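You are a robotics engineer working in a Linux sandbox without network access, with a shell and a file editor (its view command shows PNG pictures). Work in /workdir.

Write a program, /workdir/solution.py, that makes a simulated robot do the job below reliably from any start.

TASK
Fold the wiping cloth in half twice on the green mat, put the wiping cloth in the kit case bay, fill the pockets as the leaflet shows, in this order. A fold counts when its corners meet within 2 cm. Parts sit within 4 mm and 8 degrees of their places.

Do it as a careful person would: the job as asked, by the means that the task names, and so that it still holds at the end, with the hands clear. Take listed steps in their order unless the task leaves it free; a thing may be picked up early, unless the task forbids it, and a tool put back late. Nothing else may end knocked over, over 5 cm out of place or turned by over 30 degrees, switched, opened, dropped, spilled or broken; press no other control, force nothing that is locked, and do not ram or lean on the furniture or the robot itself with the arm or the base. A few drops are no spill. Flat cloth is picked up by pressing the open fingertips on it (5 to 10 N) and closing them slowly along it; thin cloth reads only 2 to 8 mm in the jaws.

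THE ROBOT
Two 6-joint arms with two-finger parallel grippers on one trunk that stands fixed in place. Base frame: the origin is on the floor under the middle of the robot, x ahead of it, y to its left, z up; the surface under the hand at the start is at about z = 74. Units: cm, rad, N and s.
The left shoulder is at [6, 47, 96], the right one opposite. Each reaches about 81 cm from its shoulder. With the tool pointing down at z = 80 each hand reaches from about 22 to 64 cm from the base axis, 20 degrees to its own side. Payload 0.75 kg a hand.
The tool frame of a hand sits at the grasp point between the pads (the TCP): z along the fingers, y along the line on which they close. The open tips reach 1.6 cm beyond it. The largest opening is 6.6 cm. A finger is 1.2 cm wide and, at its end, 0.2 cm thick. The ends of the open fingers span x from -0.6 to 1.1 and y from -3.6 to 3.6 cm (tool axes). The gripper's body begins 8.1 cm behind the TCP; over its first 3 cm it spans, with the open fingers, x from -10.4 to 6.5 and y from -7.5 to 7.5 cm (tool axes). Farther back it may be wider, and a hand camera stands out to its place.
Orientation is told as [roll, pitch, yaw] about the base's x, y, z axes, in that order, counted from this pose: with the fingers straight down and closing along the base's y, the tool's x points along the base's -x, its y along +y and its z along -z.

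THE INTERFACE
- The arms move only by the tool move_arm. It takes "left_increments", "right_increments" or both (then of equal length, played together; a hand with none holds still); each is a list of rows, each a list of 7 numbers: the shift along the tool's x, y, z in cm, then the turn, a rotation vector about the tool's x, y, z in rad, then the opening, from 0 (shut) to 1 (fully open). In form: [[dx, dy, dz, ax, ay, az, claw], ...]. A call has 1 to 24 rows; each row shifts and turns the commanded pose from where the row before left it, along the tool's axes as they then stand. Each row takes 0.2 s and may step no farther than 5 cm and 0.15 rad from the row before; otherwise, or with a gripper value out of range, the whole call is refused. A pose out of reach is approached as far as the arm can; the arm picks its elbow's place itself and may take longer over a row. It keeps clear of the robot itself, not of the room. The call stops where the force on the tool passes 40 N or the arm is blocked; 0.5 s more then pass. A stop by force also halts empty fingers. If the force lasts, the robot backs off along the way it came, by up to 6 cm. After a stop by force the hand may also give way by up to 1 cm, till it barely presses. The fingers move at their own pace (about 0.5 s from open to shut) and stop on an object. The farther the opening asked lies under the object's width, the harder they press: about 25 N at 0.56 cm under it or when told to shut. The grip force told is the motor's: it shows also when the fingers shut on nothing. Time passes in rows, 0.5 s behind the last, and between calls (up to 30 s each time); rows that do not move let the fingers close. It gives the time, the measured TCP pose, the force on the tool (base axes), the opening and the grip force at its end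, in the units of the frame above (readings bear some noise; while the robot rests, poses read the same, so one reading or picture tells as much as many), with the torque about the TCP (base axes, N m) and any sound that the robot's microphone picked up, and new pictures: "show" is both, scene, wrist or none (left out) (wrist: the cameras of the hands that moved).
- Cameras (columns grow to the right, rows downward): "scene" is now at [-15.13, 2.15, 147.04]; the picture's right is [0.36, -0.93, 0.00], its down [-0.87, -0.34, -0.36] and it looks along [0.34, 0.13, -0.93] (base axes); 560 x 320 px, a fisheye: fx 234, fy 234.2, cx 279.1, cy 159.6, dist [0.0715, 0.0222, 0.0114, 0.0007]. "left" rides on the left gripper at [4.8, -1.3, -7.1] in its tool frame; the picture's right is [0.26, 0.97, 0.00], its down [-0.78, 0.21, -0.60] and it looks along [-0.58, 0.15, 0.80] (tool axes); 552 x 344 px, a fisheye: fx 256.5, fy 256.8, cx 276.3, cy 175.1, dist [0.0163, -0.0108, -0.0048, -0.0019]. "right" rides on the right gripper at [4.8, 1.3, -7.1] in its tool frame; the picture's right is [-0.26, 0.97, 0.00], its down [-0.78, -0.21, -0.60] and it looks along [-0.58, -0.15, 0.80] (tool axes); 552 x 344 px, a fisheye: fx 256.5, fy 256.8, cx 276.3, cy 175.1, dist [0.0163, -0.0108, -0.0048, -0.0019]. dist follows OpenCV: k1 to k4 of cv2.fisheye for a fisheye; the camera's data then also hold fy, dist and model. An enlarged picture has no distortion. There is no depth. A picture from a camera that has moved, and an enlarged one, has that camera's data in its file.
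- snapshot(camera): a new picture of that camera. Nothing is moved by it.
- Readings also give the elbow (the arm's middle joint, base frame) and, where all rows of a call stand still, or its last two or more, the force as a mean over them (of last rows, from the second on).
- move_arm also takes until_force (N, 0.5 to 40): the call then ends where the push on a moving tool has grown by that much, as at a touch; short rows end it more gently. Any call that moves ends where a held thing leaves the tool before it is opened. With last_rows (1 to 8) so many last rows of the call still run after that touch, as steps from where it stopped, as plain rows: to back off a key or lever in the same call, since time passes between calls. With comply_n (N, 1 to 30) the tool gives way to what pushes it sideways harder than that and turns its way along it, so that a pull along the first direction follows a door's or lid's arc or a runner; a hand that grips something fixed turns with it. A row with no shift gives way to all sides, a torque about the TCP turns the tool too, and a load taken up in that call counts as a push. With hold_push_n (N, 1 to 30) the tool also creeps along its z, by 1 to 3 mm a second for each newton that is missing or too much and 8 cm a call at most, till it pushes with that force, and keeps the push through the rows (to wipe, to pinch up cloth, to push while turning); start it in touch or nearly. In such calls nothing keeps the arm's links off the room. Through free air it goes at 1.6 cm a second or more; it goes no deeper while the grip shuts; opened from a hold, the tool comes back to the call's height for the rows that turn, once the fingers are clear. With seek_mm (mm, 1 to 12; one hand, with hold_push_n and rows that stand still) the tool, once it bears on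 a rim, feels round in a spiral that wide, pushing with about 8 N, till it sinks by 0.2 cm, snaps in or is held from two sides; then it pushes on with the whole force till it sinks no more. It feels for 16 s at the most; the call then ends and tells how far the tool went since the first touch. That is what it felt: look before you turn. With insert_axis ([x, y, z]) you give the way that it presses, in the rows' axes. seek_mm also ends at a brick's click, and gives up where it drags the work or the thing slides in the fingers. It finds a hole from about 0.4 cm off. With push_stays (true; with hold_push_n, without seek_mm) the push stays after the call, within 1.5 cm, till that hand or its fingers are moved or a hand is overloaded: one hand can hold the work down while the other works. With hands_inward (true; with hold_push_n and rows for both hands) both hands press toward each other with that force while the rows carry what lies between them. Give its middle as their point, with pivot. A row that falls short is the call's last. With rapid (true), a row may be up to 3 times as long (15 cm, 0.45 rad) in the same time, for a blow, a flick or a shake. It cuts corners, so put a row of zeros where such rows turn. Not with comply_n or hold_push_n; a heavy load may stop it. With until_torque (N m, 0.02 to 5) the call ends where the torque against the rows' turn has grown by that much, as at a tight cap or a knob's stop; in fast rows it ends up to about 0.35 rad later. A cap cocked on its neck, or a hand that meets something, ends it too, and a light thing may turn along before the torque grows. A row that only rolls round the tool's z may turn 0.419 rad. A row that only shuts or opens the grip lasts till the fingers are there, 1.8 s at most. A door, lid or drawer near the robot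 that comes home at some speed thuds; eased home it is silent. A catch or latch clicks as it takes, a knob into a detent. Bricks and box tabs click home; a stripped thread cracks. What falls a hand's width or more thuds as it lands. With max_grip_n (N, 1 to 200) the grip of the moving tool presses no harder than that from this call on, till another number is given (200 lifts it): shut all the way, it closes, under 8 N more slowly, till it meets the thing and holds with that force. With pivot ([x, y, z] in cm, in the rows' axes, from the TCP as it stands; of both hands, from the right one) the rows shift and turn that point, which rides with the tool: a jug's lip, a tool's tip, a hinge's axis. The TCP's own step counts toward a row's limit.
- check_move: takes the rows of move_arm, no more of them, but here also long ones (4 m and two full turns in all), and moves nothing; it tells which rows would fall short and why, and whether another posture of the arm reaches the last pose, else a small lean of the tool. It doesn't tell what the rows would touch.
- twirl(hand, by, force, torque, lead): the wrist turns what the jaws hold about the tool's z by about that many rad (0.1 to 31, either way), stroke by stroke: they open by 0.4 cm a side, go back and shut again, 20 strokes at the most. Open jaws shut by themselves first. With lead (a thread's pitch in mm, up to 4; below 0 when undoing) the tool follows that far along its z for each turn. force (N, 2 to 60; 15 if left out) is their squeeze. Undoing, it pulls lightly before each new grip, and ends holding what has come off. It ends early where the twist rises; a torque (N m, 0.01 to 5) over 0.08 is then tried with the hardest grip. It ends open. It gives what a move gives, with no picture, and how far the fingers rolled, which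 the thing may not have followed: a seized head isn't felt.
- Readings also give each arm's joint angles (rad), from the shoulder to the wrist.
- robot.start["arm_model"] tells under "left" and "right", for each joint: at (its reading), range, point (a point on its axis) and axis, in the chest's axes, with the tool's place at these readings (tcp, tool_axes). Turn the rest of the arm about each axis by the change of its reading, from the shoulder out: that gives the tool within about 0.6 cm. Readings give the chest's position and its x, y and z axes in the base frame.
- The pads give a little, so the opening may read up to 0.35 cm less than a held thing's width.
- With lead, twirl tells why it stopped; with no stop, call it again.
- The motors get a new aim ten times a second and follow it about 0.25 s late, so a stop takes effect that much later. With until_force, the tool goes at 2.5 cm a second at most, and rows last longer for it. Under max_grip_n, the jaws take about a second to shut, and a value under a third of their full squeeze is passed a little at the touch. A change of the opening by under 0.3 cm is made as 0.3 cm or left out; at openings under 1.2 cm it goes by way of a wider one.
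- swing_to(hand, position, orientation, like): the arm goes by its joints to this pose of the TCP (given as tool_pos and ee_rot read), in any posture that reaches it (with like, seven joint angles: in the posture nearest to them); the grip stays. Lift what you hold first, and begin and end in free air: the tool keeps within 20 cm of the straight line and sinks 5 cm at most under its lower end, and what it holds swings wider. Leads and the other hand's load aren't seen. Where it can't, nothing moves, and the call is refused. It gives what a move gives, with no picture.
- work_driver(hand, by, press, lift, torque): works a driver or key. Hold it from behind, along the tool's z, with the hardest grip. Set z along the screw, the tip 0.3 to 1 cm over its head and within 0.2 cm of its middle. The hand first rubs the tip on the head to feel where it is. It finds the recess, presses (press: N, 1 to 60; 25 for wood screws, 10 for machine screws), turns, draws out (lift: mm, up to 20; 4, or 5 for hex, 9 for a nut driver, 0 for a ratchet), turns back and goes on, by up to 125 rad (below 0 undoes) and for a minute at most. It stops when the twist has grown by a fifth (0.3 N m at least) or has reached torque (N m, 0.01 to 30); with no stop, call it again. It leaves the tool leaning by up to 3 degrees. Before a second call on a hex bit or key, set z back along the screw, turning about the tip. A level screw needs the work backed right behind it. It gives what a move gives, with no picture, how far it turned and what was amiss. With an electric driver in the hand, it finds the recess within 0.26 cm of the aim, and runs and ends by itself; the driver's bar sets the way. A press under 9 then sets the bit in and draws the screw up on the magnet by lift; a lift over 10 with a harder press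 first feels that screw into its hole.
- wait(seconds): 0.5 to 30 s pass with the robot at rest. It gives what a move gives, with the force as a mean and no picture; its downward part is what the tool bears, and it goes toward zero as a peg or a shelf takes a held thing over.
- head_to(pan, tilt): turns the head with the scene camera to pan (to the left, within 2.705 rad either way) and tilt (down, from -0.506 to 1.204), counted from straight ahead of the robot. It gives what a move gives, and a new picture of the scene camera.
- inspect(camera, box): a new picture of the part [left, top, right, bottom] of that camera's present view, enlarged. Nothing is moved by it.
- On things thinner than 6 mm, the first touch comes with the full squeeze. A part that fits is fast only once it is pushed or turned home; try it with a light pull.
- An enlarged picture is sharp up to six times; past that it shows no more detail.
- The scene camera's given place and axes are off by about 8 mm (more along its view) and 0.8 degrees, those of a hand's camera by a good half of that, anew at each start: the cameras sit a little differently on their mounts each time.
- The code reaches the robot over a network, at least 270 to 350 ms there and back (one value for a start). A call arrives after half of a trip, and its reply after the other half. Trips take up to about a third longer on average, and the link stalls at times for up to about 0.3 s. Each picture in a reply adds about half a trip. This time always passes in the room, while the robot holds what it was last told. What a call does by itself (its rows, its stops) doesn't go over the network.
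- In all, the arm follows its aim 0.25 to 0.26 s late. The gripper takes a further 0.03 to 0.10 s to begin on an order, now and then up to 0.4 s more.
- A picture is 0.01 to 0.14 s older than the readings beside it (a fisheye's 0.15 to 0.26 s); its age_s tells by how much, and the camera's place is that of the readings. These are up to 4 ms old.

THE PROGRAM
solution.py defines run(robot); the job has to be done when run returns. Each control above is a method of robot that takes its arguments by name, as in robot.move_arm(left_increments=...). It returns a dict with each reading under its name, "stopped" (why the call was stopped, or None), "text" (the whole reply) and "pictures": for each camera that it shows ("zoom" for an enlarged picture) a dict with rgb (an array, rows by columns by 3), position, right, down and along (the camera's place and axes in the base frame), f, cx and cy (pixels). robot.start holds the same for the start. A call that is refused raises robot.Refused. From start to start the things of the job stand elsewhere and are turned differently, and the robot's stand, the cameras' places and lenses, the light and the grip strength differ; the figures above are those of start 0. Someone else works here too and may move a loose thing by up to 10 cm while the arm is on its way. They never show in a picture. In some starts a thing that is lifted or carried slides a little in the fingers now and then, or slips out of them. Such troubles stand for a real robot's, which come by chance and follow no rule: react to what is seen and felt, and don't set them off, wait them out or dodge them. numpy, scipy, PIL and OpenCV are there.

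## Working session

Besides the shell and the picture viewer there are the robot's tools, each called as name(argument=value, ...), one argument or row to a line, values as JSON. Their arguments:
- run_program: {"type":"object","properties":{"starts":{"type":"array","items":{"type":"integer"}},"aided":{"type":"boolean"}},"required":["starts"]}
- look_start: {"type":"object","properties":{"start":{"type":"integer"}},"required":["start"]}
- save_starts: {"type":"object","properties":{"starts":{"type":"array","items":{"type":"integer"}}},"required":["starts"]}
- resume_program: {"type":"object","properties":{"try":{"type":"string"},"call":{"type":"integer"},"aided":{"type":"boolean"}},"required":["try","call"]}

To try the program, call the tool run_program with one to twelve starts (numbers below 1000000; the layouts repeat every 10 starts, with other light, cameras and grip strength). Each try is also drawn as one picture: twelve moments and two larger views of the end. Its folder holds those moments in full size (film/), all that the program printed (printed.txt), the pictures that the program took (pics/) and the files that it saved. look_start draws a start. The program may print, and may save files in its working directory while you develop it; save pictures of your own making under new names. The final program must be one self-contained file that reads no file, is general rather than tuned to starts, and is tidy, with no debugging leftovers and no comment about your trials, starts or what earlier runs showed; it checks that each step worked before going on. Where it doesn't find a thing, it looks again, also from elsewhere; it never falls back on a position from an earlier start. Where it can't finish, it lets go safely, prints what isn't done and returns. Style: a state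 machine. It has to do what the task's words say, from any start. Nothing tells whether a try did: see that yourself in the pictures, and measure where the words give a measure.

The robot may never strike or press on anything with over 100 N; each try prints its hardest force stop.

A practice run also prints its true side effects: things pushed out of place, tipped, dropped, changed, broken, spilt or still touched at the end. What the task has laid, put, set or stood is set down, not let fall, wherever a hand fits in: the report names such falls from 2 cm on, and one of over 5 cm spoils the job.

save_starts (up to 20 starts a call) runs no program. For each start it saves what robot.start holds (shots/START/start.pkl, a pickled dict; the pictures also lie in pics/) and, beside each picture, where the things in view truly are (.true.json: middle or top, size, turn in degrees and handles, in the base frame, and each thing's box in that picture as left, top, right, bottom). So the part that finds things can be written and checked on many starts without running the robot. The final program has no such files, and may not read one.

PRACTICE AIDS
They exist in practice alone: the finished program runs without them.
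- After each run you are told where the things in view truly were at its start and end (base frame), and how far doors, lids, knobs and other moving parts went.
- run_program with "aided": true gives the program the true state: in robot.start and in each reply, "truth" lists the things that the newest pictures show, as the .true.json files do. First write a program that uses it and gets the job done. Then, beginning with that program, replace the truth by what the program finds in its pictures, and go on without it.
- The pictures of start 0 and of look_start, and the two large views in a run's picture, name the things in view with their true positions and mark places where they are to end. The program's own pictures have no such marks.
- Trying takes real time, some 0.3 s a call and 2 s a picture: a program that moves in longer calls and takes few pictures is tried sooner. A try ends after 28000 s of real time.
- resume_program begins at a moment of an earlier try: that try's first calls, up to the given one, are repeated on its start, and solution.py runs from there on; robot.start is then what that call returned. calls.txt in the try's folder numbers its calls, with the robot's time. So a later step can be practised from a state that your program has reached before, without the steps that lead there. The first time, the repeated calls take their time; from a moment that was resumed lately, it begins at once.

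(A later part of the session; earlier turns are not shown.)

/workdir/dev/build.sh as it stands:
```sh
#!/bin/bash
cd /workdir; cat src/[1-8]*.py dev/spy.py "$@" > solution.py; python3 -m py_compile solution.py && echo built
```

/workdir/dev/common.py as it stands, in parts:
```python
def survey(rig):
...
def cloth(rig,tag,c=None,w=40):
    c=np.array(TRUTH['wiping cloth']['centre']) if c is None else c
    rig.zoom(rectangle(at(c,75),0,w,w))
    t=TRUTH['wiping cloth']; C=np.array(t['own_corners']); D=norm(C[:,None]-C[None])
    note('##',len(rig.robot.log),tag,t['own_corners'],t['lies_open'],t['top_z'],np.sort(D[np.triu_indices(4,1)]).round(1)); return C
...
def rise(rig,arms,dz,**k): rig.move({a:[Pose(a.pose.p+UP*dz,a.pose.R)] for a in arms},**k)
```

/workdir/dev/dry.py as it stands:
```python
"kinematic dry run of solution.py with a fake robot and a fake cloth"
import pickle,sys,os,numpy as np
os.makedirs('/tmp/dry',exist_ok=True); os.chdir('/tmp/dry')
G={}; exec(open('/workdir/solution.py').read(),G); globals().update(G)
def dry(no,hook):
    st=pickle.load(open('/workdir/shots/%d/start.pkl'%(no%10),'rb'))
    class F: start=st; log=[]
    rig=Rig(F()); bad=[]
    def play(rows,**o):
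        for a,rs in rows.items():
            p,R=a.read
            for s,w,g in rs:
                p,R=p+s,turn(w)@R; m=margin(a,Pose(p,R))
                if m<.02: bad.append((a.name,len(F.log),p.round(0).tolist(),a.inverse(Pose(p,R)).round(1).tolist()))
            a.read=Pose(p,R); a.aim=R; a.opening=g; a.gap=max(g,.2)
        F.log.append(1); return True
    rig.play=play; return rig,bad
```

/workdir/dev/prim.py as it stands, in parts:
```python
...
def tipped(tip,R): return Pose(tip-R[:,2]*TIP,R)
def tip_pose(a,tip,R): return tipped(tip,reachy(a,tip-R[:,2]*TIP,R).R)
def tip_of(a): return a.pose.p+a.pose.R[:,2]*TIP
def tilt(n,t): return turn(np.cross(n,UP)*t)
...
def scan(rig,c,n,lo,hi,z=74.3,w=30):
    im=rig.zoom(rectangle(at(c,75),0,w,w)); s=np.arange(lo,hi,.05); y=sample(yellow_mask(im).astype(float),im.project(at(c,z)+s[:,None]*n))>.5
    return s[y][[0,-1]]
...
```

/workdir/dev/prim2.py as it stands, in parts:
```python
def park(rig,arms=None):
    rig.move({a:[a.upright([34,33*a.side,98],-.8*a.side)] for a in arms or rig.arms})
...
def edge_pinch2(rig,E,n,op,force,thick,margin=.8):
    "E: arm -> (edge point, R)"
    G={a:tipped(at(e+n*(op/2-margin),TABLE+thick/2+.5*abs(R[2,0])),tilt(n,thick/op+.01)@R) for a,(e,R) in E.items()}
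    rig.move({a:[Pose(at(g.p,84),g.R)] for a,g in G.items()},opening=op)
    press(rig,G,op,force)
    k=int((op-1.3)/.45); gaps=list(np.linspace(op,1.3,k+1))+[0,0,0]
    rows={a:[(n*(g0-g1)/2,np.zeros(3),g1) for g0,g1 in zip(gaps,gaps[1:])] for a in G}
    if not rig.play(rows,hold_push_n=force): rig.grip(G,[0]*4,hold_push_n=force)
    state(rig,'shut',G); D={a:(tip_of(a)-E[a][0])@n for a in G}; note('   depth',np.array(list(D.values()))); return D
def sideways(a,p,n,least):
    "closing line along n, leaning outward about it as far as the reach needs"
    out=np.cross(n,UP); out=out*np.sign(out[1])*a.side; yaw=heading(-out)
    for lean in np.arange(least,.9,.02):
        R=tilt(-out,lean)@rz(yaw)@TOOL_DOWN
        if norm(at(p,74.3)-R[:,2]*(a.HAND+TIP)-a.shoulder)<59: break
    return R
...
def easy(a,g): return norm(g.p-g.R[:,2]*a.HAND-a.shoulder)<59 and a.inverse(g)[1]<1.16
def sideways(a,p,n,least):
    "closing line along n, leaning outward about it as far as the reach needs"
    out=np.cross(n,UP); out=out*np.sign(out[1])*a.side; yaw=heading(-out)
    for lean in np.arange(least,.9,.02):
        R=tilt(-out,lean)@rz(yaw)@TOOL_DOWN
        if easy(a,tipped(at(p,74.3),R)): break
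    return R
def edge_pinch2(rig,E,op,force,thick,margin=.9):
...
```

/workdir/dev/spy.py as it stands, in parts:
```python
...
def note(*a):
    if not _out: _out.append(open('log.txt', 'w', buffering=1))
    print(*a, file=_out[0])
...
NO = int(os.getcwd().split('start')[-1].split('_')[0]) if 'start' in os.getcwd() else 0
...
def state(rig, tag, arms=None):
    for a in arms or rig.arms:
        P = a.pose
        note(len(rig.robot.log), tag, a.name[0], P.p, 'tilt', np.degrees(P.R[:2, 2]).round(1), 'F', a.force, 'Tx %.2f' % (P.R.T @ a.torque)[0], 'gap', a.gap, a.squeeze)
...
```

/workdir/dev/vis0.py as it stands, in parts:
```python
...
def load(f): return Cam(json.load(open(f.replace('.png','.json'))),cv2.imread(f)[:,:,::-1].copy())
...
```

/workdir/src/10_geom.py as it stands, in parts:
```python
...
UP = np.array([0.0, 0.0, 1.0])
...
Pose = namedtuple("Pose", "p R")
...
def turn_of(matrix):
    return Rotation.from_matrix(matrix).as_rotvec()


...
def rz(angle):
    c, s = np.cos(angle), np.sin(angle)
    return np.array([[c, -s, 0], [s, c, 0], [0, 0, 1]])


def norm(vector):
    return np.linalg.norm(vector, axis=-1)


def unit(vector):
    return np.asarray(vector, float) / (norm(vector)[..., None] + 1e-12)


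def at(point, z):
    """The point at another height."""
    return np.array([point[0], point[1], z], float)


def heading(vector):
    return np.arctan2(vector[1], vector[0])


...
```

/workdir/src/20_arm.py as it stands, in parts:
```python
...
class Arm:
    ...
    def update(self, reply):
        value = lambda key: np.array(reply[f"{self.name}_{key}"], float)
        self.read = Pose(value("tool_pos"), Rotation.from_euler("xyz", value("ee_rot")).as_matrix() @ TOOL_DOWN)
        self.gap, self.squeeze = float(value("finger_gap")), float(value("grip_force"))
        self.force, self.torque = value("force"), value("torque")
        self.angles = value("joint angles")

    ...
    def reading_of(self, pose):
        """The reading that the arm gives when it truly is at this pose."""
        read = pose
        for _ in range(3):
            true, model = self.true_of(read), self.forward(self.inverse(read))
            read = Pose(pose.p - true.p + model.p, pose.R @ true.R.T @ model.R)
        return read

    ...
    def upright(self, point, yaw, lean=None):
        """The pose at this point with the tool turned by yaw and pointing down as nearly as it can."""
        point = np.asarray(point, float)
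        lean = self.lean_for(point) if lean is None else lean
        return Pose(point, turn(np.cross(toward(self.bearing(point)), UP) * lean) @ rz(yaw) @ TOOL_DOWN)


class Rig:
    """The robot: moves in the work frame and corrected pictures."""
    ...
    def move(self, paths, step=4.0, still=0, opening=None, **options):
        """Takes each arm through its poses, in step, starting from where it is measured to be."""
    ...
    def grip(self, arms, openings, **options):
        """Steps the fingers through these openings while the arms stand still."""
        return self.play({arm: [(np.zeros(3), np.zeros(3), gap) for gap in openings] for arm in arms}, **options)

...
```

```bash
cd /workdir; cat > dev/prim3.py <<'E'
def slide(rig,P,c,to,dyaw,z,force=4):
    "P: arm -> point on the cloth; turns it by dyaw about c and shifts c to `to`"
    c,to=at(c,z),at(to,z); k=int(max(abs(dyaw)*12,norm(to-c))/1.2)+2
    way={a:[c+(to-c)*t+rz(dyaw*t)@(at(P[a],z)-c) for t in np.linspace(0,1,k+1)] for a in P}; G={}
    for a in P:
        lean=[l for l in np.arange(0,1,.05) if all(easy(a,tipped(p,a.upright(p,0,l).R)) for p in way[a])][0]
        G[a]=[tipped(p,a.upright(p,-1.2*a.side,lean).R) for p in way[a]]
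    up=lambda h:{a:[Pose(G[a][0].p+UP*h,G[a][0].R)] for a in P}
    rig.move(up(8),opening=0); rig.move(up(2),step=2,still=1); rig.move(up(.6),step=.5,still=1)
    rig.grip(P,[0]*6,hold_push_n=force)
    Q={a:[a.reading_of(g) for g in G[a]] for a in P}
    rig.play({a:[(h.p-g.p,turn_of(h.R@g.R.T),0) for g,h in zip(Q[a],Q[a][1:])]+[(np.zeros(3),np.zeros(3),0)] for a in P},hold_push_n=force)
    state(rig,'slid',P); rise(rig,P,9,step=2)
def fold(rig,far,near,n,thick,tag,lead,rel,op=4.8,inset=1.8,high=7,hrel=1.3,extra=0,stretch=.2):
    "far: arm -> corner; near(): arm -> corner"
    L,R=rig.arms; d=np.cross(n,UP); E={a:far[a]-d*a.side*inset for a in far}
    Rs={a:sideways(a,E[a]+n*1.5,n,.55 if thick>.2 else 0) for a in E}
    edge_pinch2(rig,{a:(E[a],n,Rs[a]) for a in E},op,7,thick)
    T={a:at(tip_of(a),74+thick) for a in E}; off={a:((T[a]-far[a])@n,(T[a]-far[a])@d+a.side*stretch) for a in E}
    def path(*ps): return {a:[p[a] for p in ps] for a in E}
    rig.move({a:[tipped(T[a]+UP*3,Rs[a])] for a in E},step=1.5,still=1); state(rig,'LIFT')
    if min(a.gap for a in E)<.08: return None
    pull=62.6-(far[L][0]+far[R][0])/2
    T={a:T[a]-n*pull+d*a.side*stretch for a in E}
    rig.move({a:[tip_pose(a,T[a]+UP*2.5,Rs[a])] for a in E},step=1.2,still=1)
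    F=near('pulled'+tag)
    def pose(t,h,lean,back=0):
        out={}
        for a in E:
            G=at(F[a]-n*(off[a][0]-extra)+d*off[a][1],74+thick); Q=tilt(n,-lean)@Rs[a]
            out[a]=tip_pose(a,T[a]+(G-T[a])*t+UP*h-tilt(n,-lean)@-UP*back,Q)
        return out
    rig.move(path(pose(.15,high*.8,0),pose(.45,high,lead*.5),pose(.7,high*.9,lead*.7)),step=1.5,still=1)
    F0=F; F=near('up'+tag); note('   slid',[(F[a]-F0[a])[:2].round(1) for a in E])
    rig.move(path(pose(.88,high*.7,lead),pose(.98,hrel+2,lead)),step=1.5,still=1)
    rig.move(path(pose(1,hrel+.8,lead)),step=.7,still=1); rig.move(path(pose(1,hrel,lead)),step=.5,still=1); state(rig,'laid')
    F1=near('laid'+tag); note('   slid',[(F1[a]-F[a])[:2].round(1) for a in E])
    rig.play({a:[(tilt(n,-lead)@-n*g/2,np.zeros(3),o) for g,o in zip(np.diff([0]+rel),rel)] for a in E})
    rig.move(path(pose(1,hrel+.5,lead,3),pose(1,hrel+6,lead*.7,4.5)),step=1)
    rig.move({a:[a.upright([34,max(22,a.pose.p[1]*a.side+8)*a.side,97],-1.3*a.side),a.upright([34,33*a.side,98],-.8*a.side)] for a in E})
    return True
E
cat > dev/e13.py <<'E'
def main(robot):
    rig=Rig(robot); mat=survey(rig); L,R=rig.arms; v=NO//10%10
    lead,rel=[(.35,[1.5,1.5]),(.7,[1.5,1.5]),(.35,[1.5,2.8,4,4]),(.7,[1.5,2.8,4,4])][v%4]; note('VAR',lead,rel[-1])
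    rig.move({a:[a.upright([34,33*a.side,98],-1.2*a.side)] for a in rig.arms})
    C=cloth(rig,'start'); c=C.mean(0); d=unit(C[0]-C[1]+C[3]-C[2]); y=max(mat[1]-4.5,0)
    slide(rig,{a:c+d*a.side*12 for a in rig.arms},c,[42.5,y],1.571-heading(d),74.15); park(rig)
    c=np.array([44,y,74]); C=cloth(rig,'placed',c,44); n=np.cross(UP,unit(C[3]-C[2]))
    def near(tag): C=cloth(rig,tag,c,44); return {L:C[0],R:C[1]}
    if not fold(rig,{L:C[3],R:C[2]},near,n,.15,'1',lead,rel): return
    C=cloth(rig,'fold1',c,44); note('MISS1',(C[3]-C[0])[:2],(C[2]-C[1])[:2])
    d=unit(C[0]-C[1]); c=(C[0]+C[1])/2+np.cross(d,UP)*8
    slide(rig,{a:c+d*a.side*11 for a in rig.arms},c,[40.5,mat[1]*.6],-heading(d),74.3); park(rig)
    c=np.array([43,0,74]); C=cloth(rig,'turned',c,44); note('MISS1',(C[3]-C[0])[:2],(C[2]-C[1])[:2])
    if abs(C[:,1].mean()-8)>2.5:
        d=unit(C[0]-C[1]); m=(C[0]+C[1])/2+np.cross(d,UP)*8
        slide(rig,{a:m+d*a.side*11 for a in rig.arms},m,[40.5,.5],-heading(d),74.3); park(rig); C=cloth(rig,'turned',c,44)
    e=(C[0]+C[3])/2; f=(C[1]+C[2])/2; n=unit((f-e)*[1,1,0]); d=np.cross(UP,n)
    e=e+n*min((C[0]-e)@n,(C[3]-e)@n)+d*max((C[0]-e)@d,(C[3]-e)@d)
    lo,hi=scan(rig,e+n*3,d,-4,22,w=44); l2,h2=scan(rig,e+d*(hi-2),n,-4,4,w=44); note('edges',lo,hi,l2)
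    def near(tag):
        C=cloth(rig,tag,c,44); f=(C[1]+C[2])/2
        if tag[0]=='p': l,h=scan(rig,f-n*1.5,d,-4,22,w=44); l3,h3=scan(rig,f+d*(h-2),n,-4,4,w=44); near.o=d*h+n*h3
        return {L:f,R:f+near.o}
    if not fold(rig,{L:e,R:e+d*hi+n*l2},near,n,.3,'2',lead,rel,op=5.2,hrel=1.5): return
    C=cloth(rig,'fold2',np.array([38,0,74]),28); note('MISS2',(C-C[1:3].mean(0))[:,:2].round(1).tolist())
E
dev/build.sh dev/common.py dev/prim.py dev/prim2.py dev/prim3.py dev/e13.py
cat > /tmp/k.py <<'E'
exec(open('/workdir/dev/dry.py').read())
import json,glob
for no in (0,1,3,5,9):
    T={t['name']:t for t in (lambda j:j if isinstance(j,list) else j['things'])(json.load(open(glob.glob('/workdir/shots/%d/pics/*scene*.true.json'%no)[0])))}
    rig,bad=dry(no,None); G['TRUTH'].update(T); G['Rig']=lambda r:rig; G['note']=lambda *a:None
    mat=np.array(T['green mat']['top']); G['survey']=lambda r:mat; y=max(mat[1]-4.5,0)
    def cl(rig,tag,*a):
        sq=lambda x:np.array([[x-16,y+16,74.1],[x-16,y-16,74.1],[x+16,y-16,74.1],[x+16,y+16,74.1]])
        st=lambda x:np.array([[x+16,8,74.1],[x-16,8,74.1],[x-16,8,74.1],[x+16,8,74.1]])
        if tag=='start': return np.array(T['wiping cloth']['own_corners'])
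        if tag=='placed': return sq(42.5)
        if tag=='fold1': return sq(46.5)[[0,1,1,0]]
        if tag[-1]=='1': return sq(46.5)
        if tag=='turned': return st(40.5)
        return st(46.5)
    G['cloth']=cl
    G['scan']=lambda rig,c,n,lo,hi,**k:(0,16) if hi==22 else (0,0)
    for G['NO'] in (0,10):
        G['main'](None); seen=set()
        for b in bad:
            if b[:2] not in seen: print(no,G['NO'],b); seen.add(b[:2])
        bad.clear()
E
python3 /tmp/k.py
```

```text
built
1 0 ('left', 8, [57.0, 14.0, 84.0], [-0.5, 1.1, 0.5, -0.2, 1.5, 1.1])
1 0 ('right', 8, [57.0, -14.0, 84.0], [0.5, 1.1, 0.5, 0.2, 1.5, -1.1])
1 10 ('left', 53, [57.0, 14.0, 84.0], [-0.5, 1.1, 0.5, -0.2, 1.5, 1.1])
1 10 ('right', 53, [57.0, -14.0, 84.0], [0.5, 1.1, 0.5, 0.2, 1.5, -1.1])
3 0 ('right', 8, [57.0, -14.0, 84.0], [0.5, 1.1, 0.4, 0.2, 1.5, -1.1])
3 0 ('right', 11, [57.0, -14.0, 76.0], [0.5, 1.2, 0.6, 0.2, 1.3, -1.1])
3 0 ('right', 12, [57.0, -14.0, 76.0], [0.5, 1.2, 0.6, 0.2, 1.3, -1.1])
3 10 ('right', 53, [57.0, -14.0, 84.0], [0.5, 1.1, 0.4, 0.2, 1.5, -1.1])
3 10 ('right', 56, [57.0, -14.0, 76.0], [0.5, 1.2, 0.6, 0.2, 1.3, -1.1])
3 10 ('right', 57, [57.0, -14.0, 76.0], [0.5, 1.2, 0.6, 0.2, 1.3, -1.1])
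5 0 ('left', 8, [57.0, 14.0, 84.0], [-0.5, 1.1, 0.5, -0.2, 1.5, 1.1])
5 0 ('right', 8, [57.0, -14.0, 84.0], [0.5, 1.1, 0.5, 0.2, 1.5, -1.1])
5 10 ('left', 53, [57.0, 14.0, 84.0], [-0.5, 1.1, 0.5, -0.2, 1.5, 1.1])
5 10 ('right', 53, [57.0, -14.0, 84.0], [0.5, 1.1, 0.5, 0.2, 1.5, -1.1])
9 0 ('left', 8, [57.0, 14.0, 84.0], [-0.5, 1.1, 0.5, -0.2, 1.5, 1.1])
9 0 ('right', 8, [57.0, -14.0, 84.0], [0.5, 1.1, 0.5, 0.2, 1.5, -1.1])
9 10 ('left', 53, [57.0, 14.0, 84.0], [-0.5, 1.1, 0.5, -0.2, 1.5, 1.1])
9 10 ('right', 53, [57.0, -14.0, 84.0], [0.5, 1.1, 0.5, 0.2, 1.5, -1.1])
```

```bash
cd /workdir; sed -i 's/if easy(a,tipped(at(p,74.3),R)): break/if easy(a,tipped(at(p,74.3),R)) and easy(a,tipped(at(p,79),R)): break/; s/rig.move({a:\[Pose(at(g.p,84),g.R)\] for a,g in G.items()},opening=op)/rig.move({a:[reachy(a,at(g.p,86)-[3,0,0],g.R),Pose(at(g.p,80.5),g.R)] for a,g in G.items()},opening=op)/' dev/prim2.py; sed -i 's/\[42.5,y\]/[41,y]/' dev/e13.py; sed -i 's/sq(42.5)/sq(41)/' /tmp/k.py; dev/build.sh dev/common.py dev/prim.py dev/prim2.py dev/prim3.py dev/e13.py; python3 /tmp/k.py
```

```text
built
```

run_program(
  starts=[0,14,25,37,44,55,63,71],
  aided=true,
)

```text
start 0: the program ran to its end; ended at 162 s after 89 calls; force stops 0; side effects: none; picture: runs/016_start0/film.png
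truly, at the start (base frame, cm): wiping cloth middle [48.6, 9.9, 74.1], its own corners [[30.6, 25.4, 74.1], [33.3, -6.9, 74.1], [65.5, -4.9, 74.1], [62.9, 27.3, 74.1]], 100% lying open; green mat top [48.5, 10.0, 74.0], turned -90.0 degrees; kit case bay top [52.5, -25.7, 74.4], turned 86.0 degrees; kit case middle [46.6, -25.3, 76.0], turned 86.0 degrees; air duster can middle [72.6, 31.2, 78.8], turned -16.0 degrees; swab tube middle [32.3, 37.9, 78.2], turned -21.0 degrees; solvent bottle middle [58.7, 54.8, 78.2], turned -72.0 degrees; grease stick middle [49.1, 57.6, 77.7], turned 135.0 degrees; wipes box middle [37.7, 56.0, 76.9], turned -66.0 degrees; ferrule cleaner middle [59.5, 42.1, 78.0], turned 2.0 degrees; eye loupe middle [31.7, 58.3, 76.5], turned 137.0 degrees; dust cap pot middle [51.2, 33.6, 76.5], turned 147.0 degrees
truly, at the end (base frame, cm): wiping cloth middle [37.3, 1.9, 74.8], its own corners [[31.7, 9.5, 76.8], [31.2, 9.4, 74.1], [31.4, 10.4, 74.5], [29.5, 9.3, 74.1]], 25% lying open; green mat top [48.5, 10.0, 74.0], turned -90.0 degrees; kit case bay top [52.7, -26.1, 74.4], turned 86.0 degrees; kit case middle [46.8, -25.7, 76.0], turned 86.0 degrees; air duster can middle [72.6, 31.2, 78.8], turned -16.0 degrees; swab tube middle [32.3, 37.9, 78.2], turned -21.0 degrees; solvent bottle middle [58.7, 54.8, 78.2], turned -72.0 degrees; grease stick middle [49.1, 57.6, 77.7], turned 135.0 degrees; wipes box middle [37.7, 56.0, 76.9], turned -66.0 degrees; ferrule cleaner middle [59.5, 42.1, 78.0], turned 2.0 degrees; eye loupe middle [31.7, 58.3, 76.5], turned 137.0 degrees; dust cap pot middle [51.2, 33.6, 76.5], turned 147.0 degrees; black coax plug middle [42.7, -46.6, 74.7], turned 86.0 degrees; black coax jumper middle [34.1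, -49.0, 74.3]; black coax plug middle [42.7, -51.4, 74.7], turned 85.0 degrees; yellow coax plug middle [50.3, -46.6, 74.7], turned -93.0 degrees

start 14: the program ran to its end; ended at 140 s after 81 calls; force stops 0; side effects: kit cloth is still touched; picture: runs/016_start14/film.png
truly, at the start (base frame, cm): wiping cloth middle [47.5, 5.6, 74.1], its own corners [[28.5, 19.8, 74.1], [33.4, -12.2, 74.1], [65.4, -8.0, 74.4], [60.6, 24.0, 74.1]], 100% lying open; green mat top [43.5, 5.0, 74.0], turned -90.0 degrees; kit case bay top [45.4, -33.8, 74.4], turned 98.0 degrees; kit case middle [39.6, -34.6, 76.0], turned 98.0 degrees; air duster can middle [30.9, 41.7, 78.8], turned 116.0 degrees; swab tube middle [68.7, 23.4, 78.2], turned -51.0 degrees; solvent bottle middle [59.3, 37.6, 78.2], turned 132.0 degrees; grease stick middle [23.5, 36.2, 77.7], turned 58.0 degrees; wipes box middle [29.0, 33.7, 76.9], turned -106.0 degrees; ferrule cleaner middle [35.6, 28.7, 78.0], turned -95.0 degrees; eye loupe middle [44.8, 30.7, 76.5], turned 34.0 degrees; dust cap pot middle [52.9, 41.4, 76.5], turned 78.0 degrees; leaflet middle [73.6, -22.4, 87.3], turned -92.0 degrees
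truly, at the end (base frame, cm): wiping cloth middle [33.7, 5.7, 75.9], its own corners [[36.4, 14.4, 78.7], [24.6, 8.9, 74.1], [24.1, 9.8, 75.2], [32.8, 14.9, 84.8]], 27% lying open; green mat top [43.5, 5.0, 74.0], turned -90.0 degrees; kit case bay top [45.4, -33.8, 74.4], turned 98.0 degrees; kit case middle [39.6, -34.6, 76.0], turned 98.0 degrees; air duster can middle [30.9, 41.7, 78.8], turned 116.0 degrees; swab tube middle [68.7, 23.4, 78.2], turned -51.0 degrees; solvent bottle middle [59.3, 37.6, 78.2], turned 132.0 degrees; grease stick middle [23.5, 36.2, 77.7], turned 58.0 degrees; wipes box middle [29.0, 33.7, 76.9], turned -106.0 degrees; ferrule cleaner middle [35.6, 28.7, 78.0], turned -95.0 degrees; eye loupe middle [44.8, 30.7, 76.5], turned 34.0 degrees; dust cap pot middle [52.9, 41.4, 76.5], turned 78.0 degrees; leaflet middle [71.7, -22.5, 87.3], turned -87.0 degrees; black coax plug middle [37.7, -51.6, 74.7], turned 86.0 degrees

start 25: the program ran to its end; ended at 152 s after 89 calls; force stops 0; side effects: kit cloth is still touched; picture: runs/016_start25/film.png
truly, at the start (base frame, cm): wiping cloth middle [51.0, 3.8, 74.1], its own corners [[34.1, 20.3, 74.1], [34.7, -12.0, 74.1], [67.0, -12.1, 74.1], [66.5, 20.2, 74.1]], 100% lying open; green mat top [48.5, 0.0, 74.0], turned -90.0 degrees; kit case bay top [45.5, -30.7, 74.4], turned -175.0 degrees; kit case middle [46.0, -36.6, 76.0], turned -175.0 degrees; air duster can middle [63.5, 35.5, 78.8], turned 47.0 degrees; swab tube middle [46.2, 27.2, 78.2], turned -122.0 degrees; solvent bottle middle [68.9, 28.1, 78.2], turned 156.0 degrees; grease stick middle [70.5, 36.6, 77.7], turned -84.0 degrees; wipes box middle [50.7, 36.4, 76.9], turned 174.0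 degrees; ferrule cleaner middle [32.8, 40.3, 78.0], turned -67.0 degrees; eye loupe middle [73.7, 21.3, 76.5], turned -116.0 degrees; dust cap pot middle [35.2, 29.7, 76.5], turned 148.0 degrees
truly, at the end (base frame, cm): wiping cloth middle [36.3, 1.8, 75.0], its own corners [[34.6, 7.9, 78.2], [29.4, 8.9, 74.1], [30.3, 3.5, 74.4], [35.4, 5.5, 78.6]], 22% lying open; green mat top [48.5, 0.0, 74.0], turned -90.0 degrees; kit case bay top [45.5, -30.7, 74.4], turned -175.0 degrees; kit case middle [46.0, -36.6, 76.0], turned -175.0 degrees; air duster can middle [63.5, 35.5, 78.8], turned 47.0 degrees; swab tube middle [46.2, 27.2, 78.2], turned -122.0 degrees; solvent bottle middle [68.9, 28.1, 78.2], turned 156.0 degrees; grease stick middle [70.5, 36.6, 77.7], turned -84.0 degrees; wipes box middle [50.7, 36.4, 76.9], turned 174.0 degrees; ferrule cleaner middle [32.8, 40.3, 78.0], turned -67.0 degrees; eye loupe middle [73.7, 21.3, 76.5], turned -116.0 degrees; dust cap pot middle [35.2, 29.7, 76.5], turned 148.0 degrees

start 37: the program ran to its end; ended at 116 s after 67 calls; force stops 0; side effects: kit cloth is still touched; picture: runs/016_start37/film.png
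truly, at the start (base frame, cm): wiping cloth middle [43.6, 4.9, 74.1], its own corners [[25.6, 20.4, 74.1], [28.3, -11.9, 74.1], [60.5, -9.9, 74.1], [57.9, 22.3, 74.1]], 100% lying open; green mat top [43.5, 5.0, 74.0], turned -90.0 degrees; kit case bay top [32.6, -28.8, 74.4], turned -83.0 degrees; kit case middle [38.5, -28.1, 76.0], turned -83.0 degrees; air duster can middle [67.7, 31.7, 78.8], turned 178.0 degrees; swab tube middle [55.0, 39.2, 78.2], turned 94.0 degrees; solvent bottle middle [62.0, 41.6, 78.2], turned -97.0 degrees; grease stick middle [45.6, 43.5, 77.7], turned -135.0 degrees; wipes box middle [23.9, 32.2, 76.9], turned 119.0 degrees; ferrule cleaner middle [22.7, 38.9, 78.0], turned 66.0 degrees; eye loupe middle [36.2, 40.8, 76.5], turned 111.0 degrees; dust cap pot middle [40.3, 29.4, 76.5], turned 153.0 degrees; leaflet middle [71.1, -24.3, 87.3], turned -90.0 degrees
truly, at the end (base frame, cm): wiping cloth middle [37.8, 2.3, 74.4], its own corners [[52.1, 11.4, 74.1], [21.3, 6.5, 74.1], [22.4, 7.8, 74.1], [52.3, 9.8, 76.1]], 48% lying open; green mat top [43.5, 5.0, 74.0], turned -90.0 degrees; kit case bay top [32.5, -30.0, 74.4], turned -83.0 degrees; kit case middle [38.4, -29.2, 76.0], turned -83.0 degrees; air duster can middle [67.7, 31.7, 78.8], turned 178.0 degrees; swab tube middle [55.0, 39.2, 78.2], turned 94.0 degrees; solvent bottle middle [62.0, 41.6, 78.2], turned -97.0 degrees; grease stick middle [45.6, 43.5, 77.7], turned -135.0 degrees; wipes box middle [23.9, 32.2, 76.9], turned 119.0 degrees; ferrule cleaner middle [22.7, 38.9, 78.0], turned 66.0 degrees; eye loupe middle [36.2, 40.8, 76.5], turned 111.0 degrees; dust cap pot middle [40.3, 29.4, 76.5], turned 153.0 degrees; leaflet middle [71.1, -24.3, 87.3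], turned -90.0 degrees

start 44: the program ran to its end; ended at 139 s after 81 calls; force stops 0; side effects: none; picture: runs/016_start44/film.png
truly, at the start (base frame, cm): wiping cloth middle [47.5, 5.6, 74.1], its own corners [[28.6, 19.7, 74.1], [33.4, -12.2, 74.1], [65.4, -8.0, 74.4], [60.6, 23.9, 74.1]], 100% lying open; green mat top [43.5, 5.0, 74.0], turned -90.0 degrees; kit case bay top [45.4, -33.8, 74.4], turned 98.0 degrees; kit case middle [39.5, -34.6, 76.0], turned 98.0 degrees; air duster can middle [30.9, 41.7, 78.8], turned 116.0 degrees; swab tube middle [68.8, 23.4, 78.2], turned -51.0 degrees; solvent bottle middle [59.4, 37.6, 78.2], turned 132.0 degrees; grease stick middle [23.5, 36.2, 77.7], turned 58.0 degrees; wipes box middle [29.0, 33.7, 76.9], turned -107.0 degrees; ferrule cleaner middle [35.6, 28.7, 78.0], turned -95.0 degrees; eye loupe middle [44.8, 30.7, 76.5], turned 34.0 degrees; dust cap pot middle [52.9, 41.4, 76.5], turned 78.0 degrees
truly, at the end (base frame, cm): wiping cloth middle [25.1, 2.4, 74.0], its own corners [[37.7, 5.2, 74.3], [17.2, 12.0, 69.7], [16.4, 13.1, 69.5], [31.4, 8.6, 76.5]], 31% lying open; green mat top [43.5, 5.0, 74.0], turned -90.0 degrees; kit case bay top [45.4, -33.8, 74.4], turned 98.0 degrees; kit case middle [39.5, -34.6, 76.0], turned 98.0 degrees; air duster can middle [30.9, 41.7, 78.8], turned 116.0 degrees; swab tube middle [68.8, 23.4, 78.2], turned -51.0 degrees; solvent bottle middle [59.4, 37.6, 78.2], turned 132.0 degrees; grease stick middle [23.5, 36.2, 77.7], turned 58.0 degrees; wipes box middle [29.0, 33.7, 76.9], turned -107.0 degrees; ferrule cleaner middle [35.6, 28.7, 78.0], turned -95.0 degrees; eye loupe middle [44.8, 30.7, 76.5], turned 34.0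 degrees; dust cap pot middle [52.9, 41.4, 76.5], turned 78.0 degrees; leaflet middle [71.4, -22.5, 87.3], turned -87.0 degrees

start 55: the program ran to its end; ended at 141 s after 81 calls; force stops 0; side effects: none; picture: runs/016_start55/film.png
truly, at the start (base frame, cm): wiping cloth middle [51.0, 3.8, 74.1], its own corners [[34.1, 20.3, 74.1], [34.7, -12.0, 74.1], [67.0, -12.0, 74.1], [66.4, 20.3, 74.1]], 100% lying open; green mat top [48.5, 0.0, 74.0], turned -90.0 degrees; kit case bay top [45.5, -30.7, 74.4], turned -175.0 degrees; kit case middle [46.0, -36.5, 76.0], turned -175.0 degrees; air duster can middle [63.5, 35.6, 78.8], turned 47.0 degrees; swab tube middle [46.2, 27.2, 78.2], turned -122.0 degrees; solvent bottle middle [68.9, 28.1, 78.2], turned 156.0 degrees; grease stick middle [70.5, 36.7, 77.7], turned -84.0 degrees; wipes box middle [50.7, 36.4, 76.9], turned 174.0 degrees; ferrule cleaner middle [32.7, 40.3, 78.0], turned -67.0 degrees; eye loupe middle [73.7, 21.3, 76.5], turned -116.0 degrees; dust cap pot middle [35.1, 29.7, 76.5], turned 148.0 degrees
truly, at the end (base frame, cm): wiping cloth middle [33.8, 7.4, 74.9], its own corners [[33.2, 18.0, 74.9], [26.1, 5.2, 74.1], [25.2, 7.1, 74.8], [38.9, 19.4, 74.3]], 26% lying open; green mat top [48.5, 0.0, 74.0], turned -90.0 degrees; kit case bay top [46.0, -30.5, 74.4], turned -176.0 degrees; kit case middle [46.4, -36.4, 76.0], turned -176.0 degrees; air duster can middle [63.5, 35.6, 78.8], turned 47.0 degrees; swab tube middle [46.2, 27.2, 78.2], turned -122.0 degrees; solvent bottle middle [68.9, 28.1, 78.2], turned 156.0 degrees; grease stick middle [70.5, 36.7, 77.7], turned -84.0 degrees; wipes box middle [50.7, 36.4, 76.9], turned 174.0 degrees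; ferrule cleaner middle [32.7, 40.3, 78.0], turned -67.0 degrees; eye loupe middle [73.7, 21.3, 76.5], turned -116.0 degrees; dust cap pot middle [35.1, 29.7, 76.5], turned 148.0 degrees; black coax plug middle [42.7, -56.6, 74.7], turned 86.0 degrees; black coax jumper middle [34.1, -59.0, 74.3]; yellow coax plug middle [50.3, -56.6, 74.7], turned -93.0 degrees; black coax plug middle [42.7, -61.4, 74.7], turned 85.0 degrees

start 63: the program ran to its end; ended at 142 s after 81 calls; force stops 0; side effects: none; picture: runs/016_start63/film.png
truly, at the start (base frame, cm): wiping cloth middle [39.8, 6.1, 74.1], its own corners [[24.3, 23.9, 74.1], [22.4, -8.4, 74.1], [54.5, -10.9, 74.1], [56.5, 21.3, 74.1]], 100% lying open; green mat top [43.5, 5.0, 74.0], turned -90.0 degrees; kit case bay top [40.2, -36.2, 74.4], turned -89.0 degrees; kit case middle [46.1, -36.2, 76.0], turned -89.0 degrees; air duster can middle [51.9, 37.9, 78.8], turned -20.0 degrees; swab tube middle [30.0, 34.2, 78.2], turned 108.0 degrees; solvent bottle middle [65.4, 30.3, 78.2], turned 106.0 degrees; grease stick middle [59.5, 32.1, 77.7], turned -95.0 degrees; wipes box middle [35.9, 50.6, 76.9], turned -119.0 degrees; ferrule cleaner middle [23.8, 36.1, 78.0], turned 35.0 degrees; eye loupe middle [42.4, 40.3, 76.5], turned 45.0 degrees; dust cap pot middle [68.0, 43.3, 76.5], turned 7.0 degrees; leaflet middle [75.2, -14.9, 87.3], turned -94.0 degrees; black coax jumper middle [29.1, -54.0, 74.3]
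truly, at the end (base frame, cm): wiping cloth middle [34.3, 1.4, 74.9], its own corners [[44.2, 3.0, 74.1], [25.1, 8.8, 74.1], [25.3, 9.1, 74.2], [29.5, 6.8, 77.3]], 28% lying open; green mat top [43.5, 5.0, 74.0], turned -90.0 degrees; kit case bay top [40.2, -36.2, 74.4], turned -89.0 degrees; kit case middle [46.1, -36.2, 76.0], turned -89.0 degrees; air duster can middle [51.9, 37.9, 78.8], turned -20.0 degrees; swab tube middle [30.0, 34.2, 78.2], turned 108.0 degrees; solvent bottle middle [65.4, 30.3, 78.2], turned 106.0 degrees; grease stick middle [59.5, 32.1, 77.7], turned -95.0 degrees; wipes box middle [35.9, 50.6, 76.9], turned -119.0 degrees; ferrule cleaner middle [23.8, 36.1, 78.0], turned 35.0 degrees; eye loupe middle [42.4, 40.3, 76.5], turned 45.0 degrees; dust cap pot middle [68.0, 43.3, 76.5], turned 7.0 degrees; black coax plug middle [37.7, -51.6, 74.7], turned 86.0 degrees; yellow coax plug middle [45.3, -51.6, 74.7], turned -93.0 degrees; black coax jumper middle [29.1, -54.0, 74.3]; black coax plug middle [37.7, -56.4, 74.7], turned 85.0 degrees

start 71: the program ran to its end; ended at 142 s after 81 calls; force stops 0; side effects: none; picture: runs/016_start71/film.png
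truly, at the start (base frame, cm): wiping cloth middle [48.6, -0.1, 74.1], its own corners [[30.6, 15.3, 74.1], [33.2, -16.9, 74.1], [65.5, -14.9, 74.1], [62.9, 17.3, 74.1]], 100% lying open; green mat top [48.5, 0.0, 74.0], turned -90.0 degrees; kit case bay top [41.4, -34.6, 74.4], turned -110.0 degrees; kit case middle [46.9, -36.6, 76.0], turned -110.0 degrees; air duster can middle [58.2, 45.7, 78.8], turned 67.0 degrees; swab tube middle [27.6, 26.1, 78.2], turned 11.0 degrees; solvent bottle middle [38.5, 38.1, 78.2], turned -166.0 degrees; grease stick middle [49.1, 36.4, 77.7], turned -159.0 degrees; wipes box middle [48.0, 29.0, 76.9], turned 17.0 degrees; ferrule cleaner middle [68.4, 27.1, 78.0], turned -70.0 degrees; eye loupe middle [55.3, 38.1, 76.5], turned -148.0 degrees; dust cap pot middle [63.0, 27.1, 76.5], turned -57.0 degrees
truly, at the end (base frame, cm): wiping cloth middle [38.7, -0.6, 74.7], its own corners [[37.3, 7.2, 76.2], [27.0, 5.8, 74.1], [27.4, 6.6, 75.1], [35.4, 6.3, 75.2]], 33% lying open; green mat top [48.5, 0.0, 74.0], turned -90.0 degrees; kit case bay top [41.4, -34.6, 74.4], turned -110.0 degrees; kit case middle [46.9, -36.6, 76.0], turned -110.0 degrees; swab tube middle [27.6, 26.1, 78.2], turned 11.0 degrees; solvent bottle middle [38.5, 38.1, 78.2], turned -166.0 degrees; grease stick middle [49.1, 36.4, 77.7], turned -159.0 degrees; wipes box middle [48.0, 29.0, 76.9], turned 17.0 degrees; ferrule cleaner middle [68.4, 27.1, 78.0], turned -70.0 degrees; eye loupe middle [55.3, 38.1, 76.5], turned -148.0 degrees; dust cap pot middle [63.0, 27.1, 76.5], turned -57.0 degrees; black coax plug middle [42.7, -56.6, 74.7], turned 86.0 degrees; black coax jumper middle [34.1, -59.0, 74.3]; yellow coax plug middle [50.3, -56.6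, 74.7], turned -93.0 degrees; black coax plug middle [42.7, -61.4, 74.7], turned 85.0 degrees; yellow coax plug middle [50.3, -61.4, 74.7], turned -91.0 degrees
```

```bash
cd /workdir; cat > dev/s.sh <<'E'
#!/bin/bash
for d in /workdir/runs/$1_*; do echo -n "== ${d##*start} "; grep -E "$2" $d/log.txt | sed -E 's/^[0-9]+ LIFT (.) .*gap ([0-9.]+).*/\1\2/; s/array//g; s/np.float64//g; s/move_arm None ."?.?//; s/ hand out of reach, approached as far as the arm can: row [0-9]+//; s/ +/ /g; s/\(\[ ?/[/g; s/ ?\]\)/]/g' | cut -c1-${3:-90} | tr '\n' '|'; echo; done
E
chmod +x dev/s.sh; dev/s.sh 016 "VAR|!!|LIFT|depth|MISS|slid \[|Error"
```

```text
== 0 VAR 0.35 1.5| !! 36 right (row 5: joint 2 at its end (1 is at the shoulder); short by 0.0 cm and 0.0 ra| depth [3.18 3.2 ]|l0.24|r0.26| slid [[-0.3, 0.], [0.3, 0.]]| slid [[-0.3, -0.1], [0.6, 0.]]|MISS1 [ 0.2 -0.9] [-0.6 -0.1]|MISS1 [-0.9 -0.2] [-0.2 0.9]| depth [3.62 3.49]|l0.32|r0.29| slid [[-1. , 1.3], [-1. , 1.3]]| slid [[-0.2, 0.], [-0.2, 0.]]|MISS2 [[0.4, -0.4], [-0.1, -0.5], [0.1, 0.5], [-1.8, -0.6]]|
== 14 VAR 0.7 1.5| depth [3.53 3.24]|l0.22|r0.22| slid [[-0.5, -0.1], [0.3, 0.]]| slid [[-0.5, 0.2], [0.5, 0.1]]|MISS1 [ 0.1 -1. ] [-0.9 0.1]|MISS1 [-1. -0.1] [-0.1 1.3]| !! 64 right (row 2: joint 2 at its end (1 is at the shoulder); short by 0.5 cm and 0.0 ra| !! 65 right (row 2: joint 2 at its end (1 is at the shoulder); short by 0.0 cm and 0.0 ra| depth [3.2 3.71]|l0.89|r0.52| !! 68 right (row 4: joint 2 at its end (1 is at the shoulder); short by 0.4 cm and 0.035 | slid [[0. , 0.1], [0. , 0.1]]| !! 74 right (row 1: joint 6 at its end (1 is at the shoulder); short by 1.1 cm and 0.052 | !! 75 right (row 1: joint 6 at its end (1 is at the shoulder); short by 0.6 cm and 0.017 | !! 76 right (row 2: joint 6 at its end (1 is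 at the shoulder); short by 0.7 cm and 0.017 | slid [[0., 0.], [0., 0.]]| !! 79 right (row 2: joint 6 at its end (1 is at the shoulder); short by 1.1 cm and 0.035 | !! 80 left (row 3: joint 6 at its end (1 is at the shoulder); short by 0.5 cm and 0.017 r|MISS2 [[12.0, 5.0], [0.2, -0.5], [-0.2, 0.4], [8.4, 5.5]]|
== 25 VAR 0.35 4| depth [3.43 3.46]|l0.27|r0.19| slid [[0., 0.], [0. , 0.1]]| slid [[0.3, 0.1], [-0.2, 0.]]|MISS1 [ 4. -1.2] [6.2 1.5]|MISS1 [-0.8 -4. ] [ 2.3 -5.6]| depth [3.42 3.24]|l0.22|r0.29| slid [[-1.9, -0.2], [-1.9, -0.2]]| !! 82 eft (row 8: the arm can't take that pose from this posture; short by 0.5 cm and 0.0| !! 83 eft (row 1: the arm can't take that pose from this posture; short by 0.4 cm and 0.0| !! 84 left (row 4: joint 6 at its end (1 is at the shoulder); short by 0.6 cm and 0.017 r| slid [[-0.2, 0.2], [-0.2, 0.2]]| !! 87 eft (row 2: the arm can't take that pose from this posture; short by 0.3 cm and 0.0| !! 88 eft (row 1: the arm can't take that pose from this posture; short by 3.6 cm and 0.1|MISS2 [[4.8, 1.7], [-0.5, 2.7], [0.4, -2.7], [5.5, -0.7]]|
== 37 VAR 0.7 4| depth [3.35 3.34]|l0.28|r0.21| slid [[-0.2, 0.], [0., 0.]]| slid [[0., 0.], [0., 0.]]|MISS1 [1.7 0.1] [-0.9 1.5]|MISS1 [ 0.3 -1.3] [1.1 1.3]| !! 62 right (row 1: joint 2 at its end (1 is at the shoulder); short by 1.3 cm and 0.0 ra| !! 63 right (row 2: joint 2 at its end (1 is at the shoulder); short by 0.5 cm and 0.0 ra| !! 64 right (row 2: joint 2 at its end (1 is at the shoulder); short by 0.5 cm and 0.0 ra| !! 65 right (row 2: joint 2 at its end (1 is at the shoulder); short by 0.0 cm and 0.0 ra| depth [3.21 4.68]|l0.02|r0.0|
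== 44 VAR 0.35 1.5| depth [3.42 3.15]|l0.23|r0.29| slid [[-0.7, 0.], [0.4, 0.]]| slid [[-0.3, 0.5], [0.4, 0.7]]|MISS1 [-0.1 -1.8] [-0.5 -0.5]|MISS1 [-1.8 0. ] [-0.7 1. ]| !! 62 right (row 1: joint 2 at its end (1 is at the shoulder); short by 0.9 cm and 0.0 ra| !! 63 right (row 3: joint 2 at its end (1 is at the shoulder); short by 0.5 cm and 0.0 ra| !! 64 right (row 3: joint 2 at its end (1 is at the shoulder); short by 0.5 cm and 0.0 ra| !! 65 right (row 2: joint 2 at its end (1 is at the shoulder); short by 0.0 cm and 0.0 ra| depth [3.33 4.07]|l0.33|r0.31| !! 68 right (row 4: joint 2 at its end (1 is at the shoulder); short by 0.5 cm and 0.07 r| !! 72 right (row 1: joint 2 at its end (1 is at the shoulder); short by 0.3 cm and 0.122 | slid [[0., 0.], [0., 0.]]| !! 75 right (row 2: joint 6 at its end (1 is at the shoulder); short by 0.3 cm and 0.017 | !! 76 right (row 3: joint 6 at its end (1 is at the shoulder); short by 0.4 cm and 0.017 | slid [[-8.3, 3.8], [-8.3, 3.8]]| !! 79 left (row 8: joint 6 at its end (1 is at the shoulder); short by 0.6 cm and 0.017 r| !! 80 left (row 1: joint 6 at its end (1 is at the shoulder); short by 2.2 cm and 0.07 ra|MISS2 [[20.9, -7.4], [0.4, -0.6], [-0.4, 0.5], [14.6, -4.0]]|
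== 55 VAR 0.7 1.5| depth [3.27 3.27]|l0.22|r0.22| slid [[0., 0.], [0., 0.]]| slid [[0. , 0.1], [0.3, 0.]]|MISS1 [ 0.4 -0.9] [-0.8 0.1]|MISS1 [-0.8 -0.4] [-0.2 2. ]| !! 65 right (row 6: joint 2 at its end (1 is at the shoulder); short by 0.0 cm and 0.0 ra| depth [3.36 3.34]|l0.67|r0.33| !! 68 right (row 8: joint 2 at its end (1 is at the shoulder); short by 0.7 cm and 0.105 | slid [[-1.6, 0.8], [-1.6, 0.8]]| !! 74 right (row 2: joint 6 at its end (1 is at the shoulder); short by 0.6 cm and 0.035 | !! 75 right (row 1: joint 6 at its end (1 is at the shoulder); short by 0.5 cm and 0.017 | !! 76 right (row 1: joint 6 at its end (1 is at the shoulder); short by 0.3 cm and 0.017 | slid [[-0.1, 0.], [-0.1, 0.1]]| !! 79 right (row 2: joint 6 at its end (1 is at the shoulder); short by 1.1 cm and 0.035 |MISS2 [[7.6, 11.8], [0.5, -1.0], [-0.4, 0.9], [13.2, 13.2]]|
== 63 VAR 0.35 4| depth [3.47 3.04]|l0.28|r0.24| slid [[-0.1, 0.], [0., 0.]]| slid [[0., 0.], [0.1, 0.]]|MISS1 [ 1. -1.3] [ 0.1 -0.3]|MISS1 [-1.1 -1.1] [-0.4 0. ]| !! 62 right (row 1: joint 2 at its end (1 is at the shoulder); short by 1.1 cm and 0.0 ra| !! 63 right (row 3: joint 2 at its end (1 is at the shoulder); short by 0.5 cm and 0.0 ra| !! 64 right (row 2: joint 2 at its end (1 is at the shoulder); short by 0.4 cm and 0.0 ra| !! 65 right (row 2: joint 2 at its end (1 is at the shoulder); short by 0.0 cm and 0.0 ra| depth [2.96 3.47]|l0.52|r0.32| !! 68 right (row 4: joint 2 at its end (1 is at the shoulder); short by 1.0 cm and 0.14 r| slid [[-0.1, 1.5], [-0.1, 1.5]]| !! 74 eft (row 4: the arm can't take that pose from this posture; short by 0.9 cm and 0.0| !! 75 right (row 7: joint 6 at its end (1 is at the shoulder); short by 0.7 cm and 0.0 ra| !! 76 right (row 3: joint 6 at its end (1 is at the shoulder); short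 by 0.7 cm and 0.017 | slid [[0. , 0.1], [0. , 0.1]]| !! 79 right (row 4: joint 6 at its end (1 is at the shoulder); short by 0.7 cm and 0.017 |MISS2 [[19.0, -5.9], [-0.1, -0.1], [0.1, 0.2], [4.3, -2.1]]|
== 71 VAR 0.7 4| depth [3.3 3.29]|l0.31|r0.31| slid [[-0.1, 0.], [0.1, 0.]]| slid [[-0.4, 0.2], [-0.5, 0.5]]|MISS1 [ 1.2 -0.8] [-0.3 0.7]|MISS1 [-0.6 -1.4] [0.4 1.2]| !! 65 right (row 3: joint 2 at its end (1 is at the shoulder); short by 0.0 cm and 0.0 ra| depth [3.29 3.33]|l0.71|r0.92| !! 68 right (row 8: joint 2 at its end (1 is at the shoulder); short by 0.5 cm and 0.087 | slid [[-2.3, 1.2], [-2.3, 1.2]]| !! 74 eft (row 1: the arm can't take that pose from this posture; short by 1.3 cm and 0.0| !! 75 right (row 1: joint 6 at its end (1 is at the shoulder); short by 0.3 cm and 0.017 | !! 76 right (row 2: joint 6 at its end (1 is at the shoulder); short by 0.6 cm and 0.017 | slid [[0., 0.], [0., 0.]]| !! 79 right (row 2: joint 6 at its end (1 is at the shoulder); short by 0.4 cm and 0.017 |MISS2 [[10.1, 1.0], [-0.2, -0.4], [0.2, 0.4], [8.2, 0.1]]|
```

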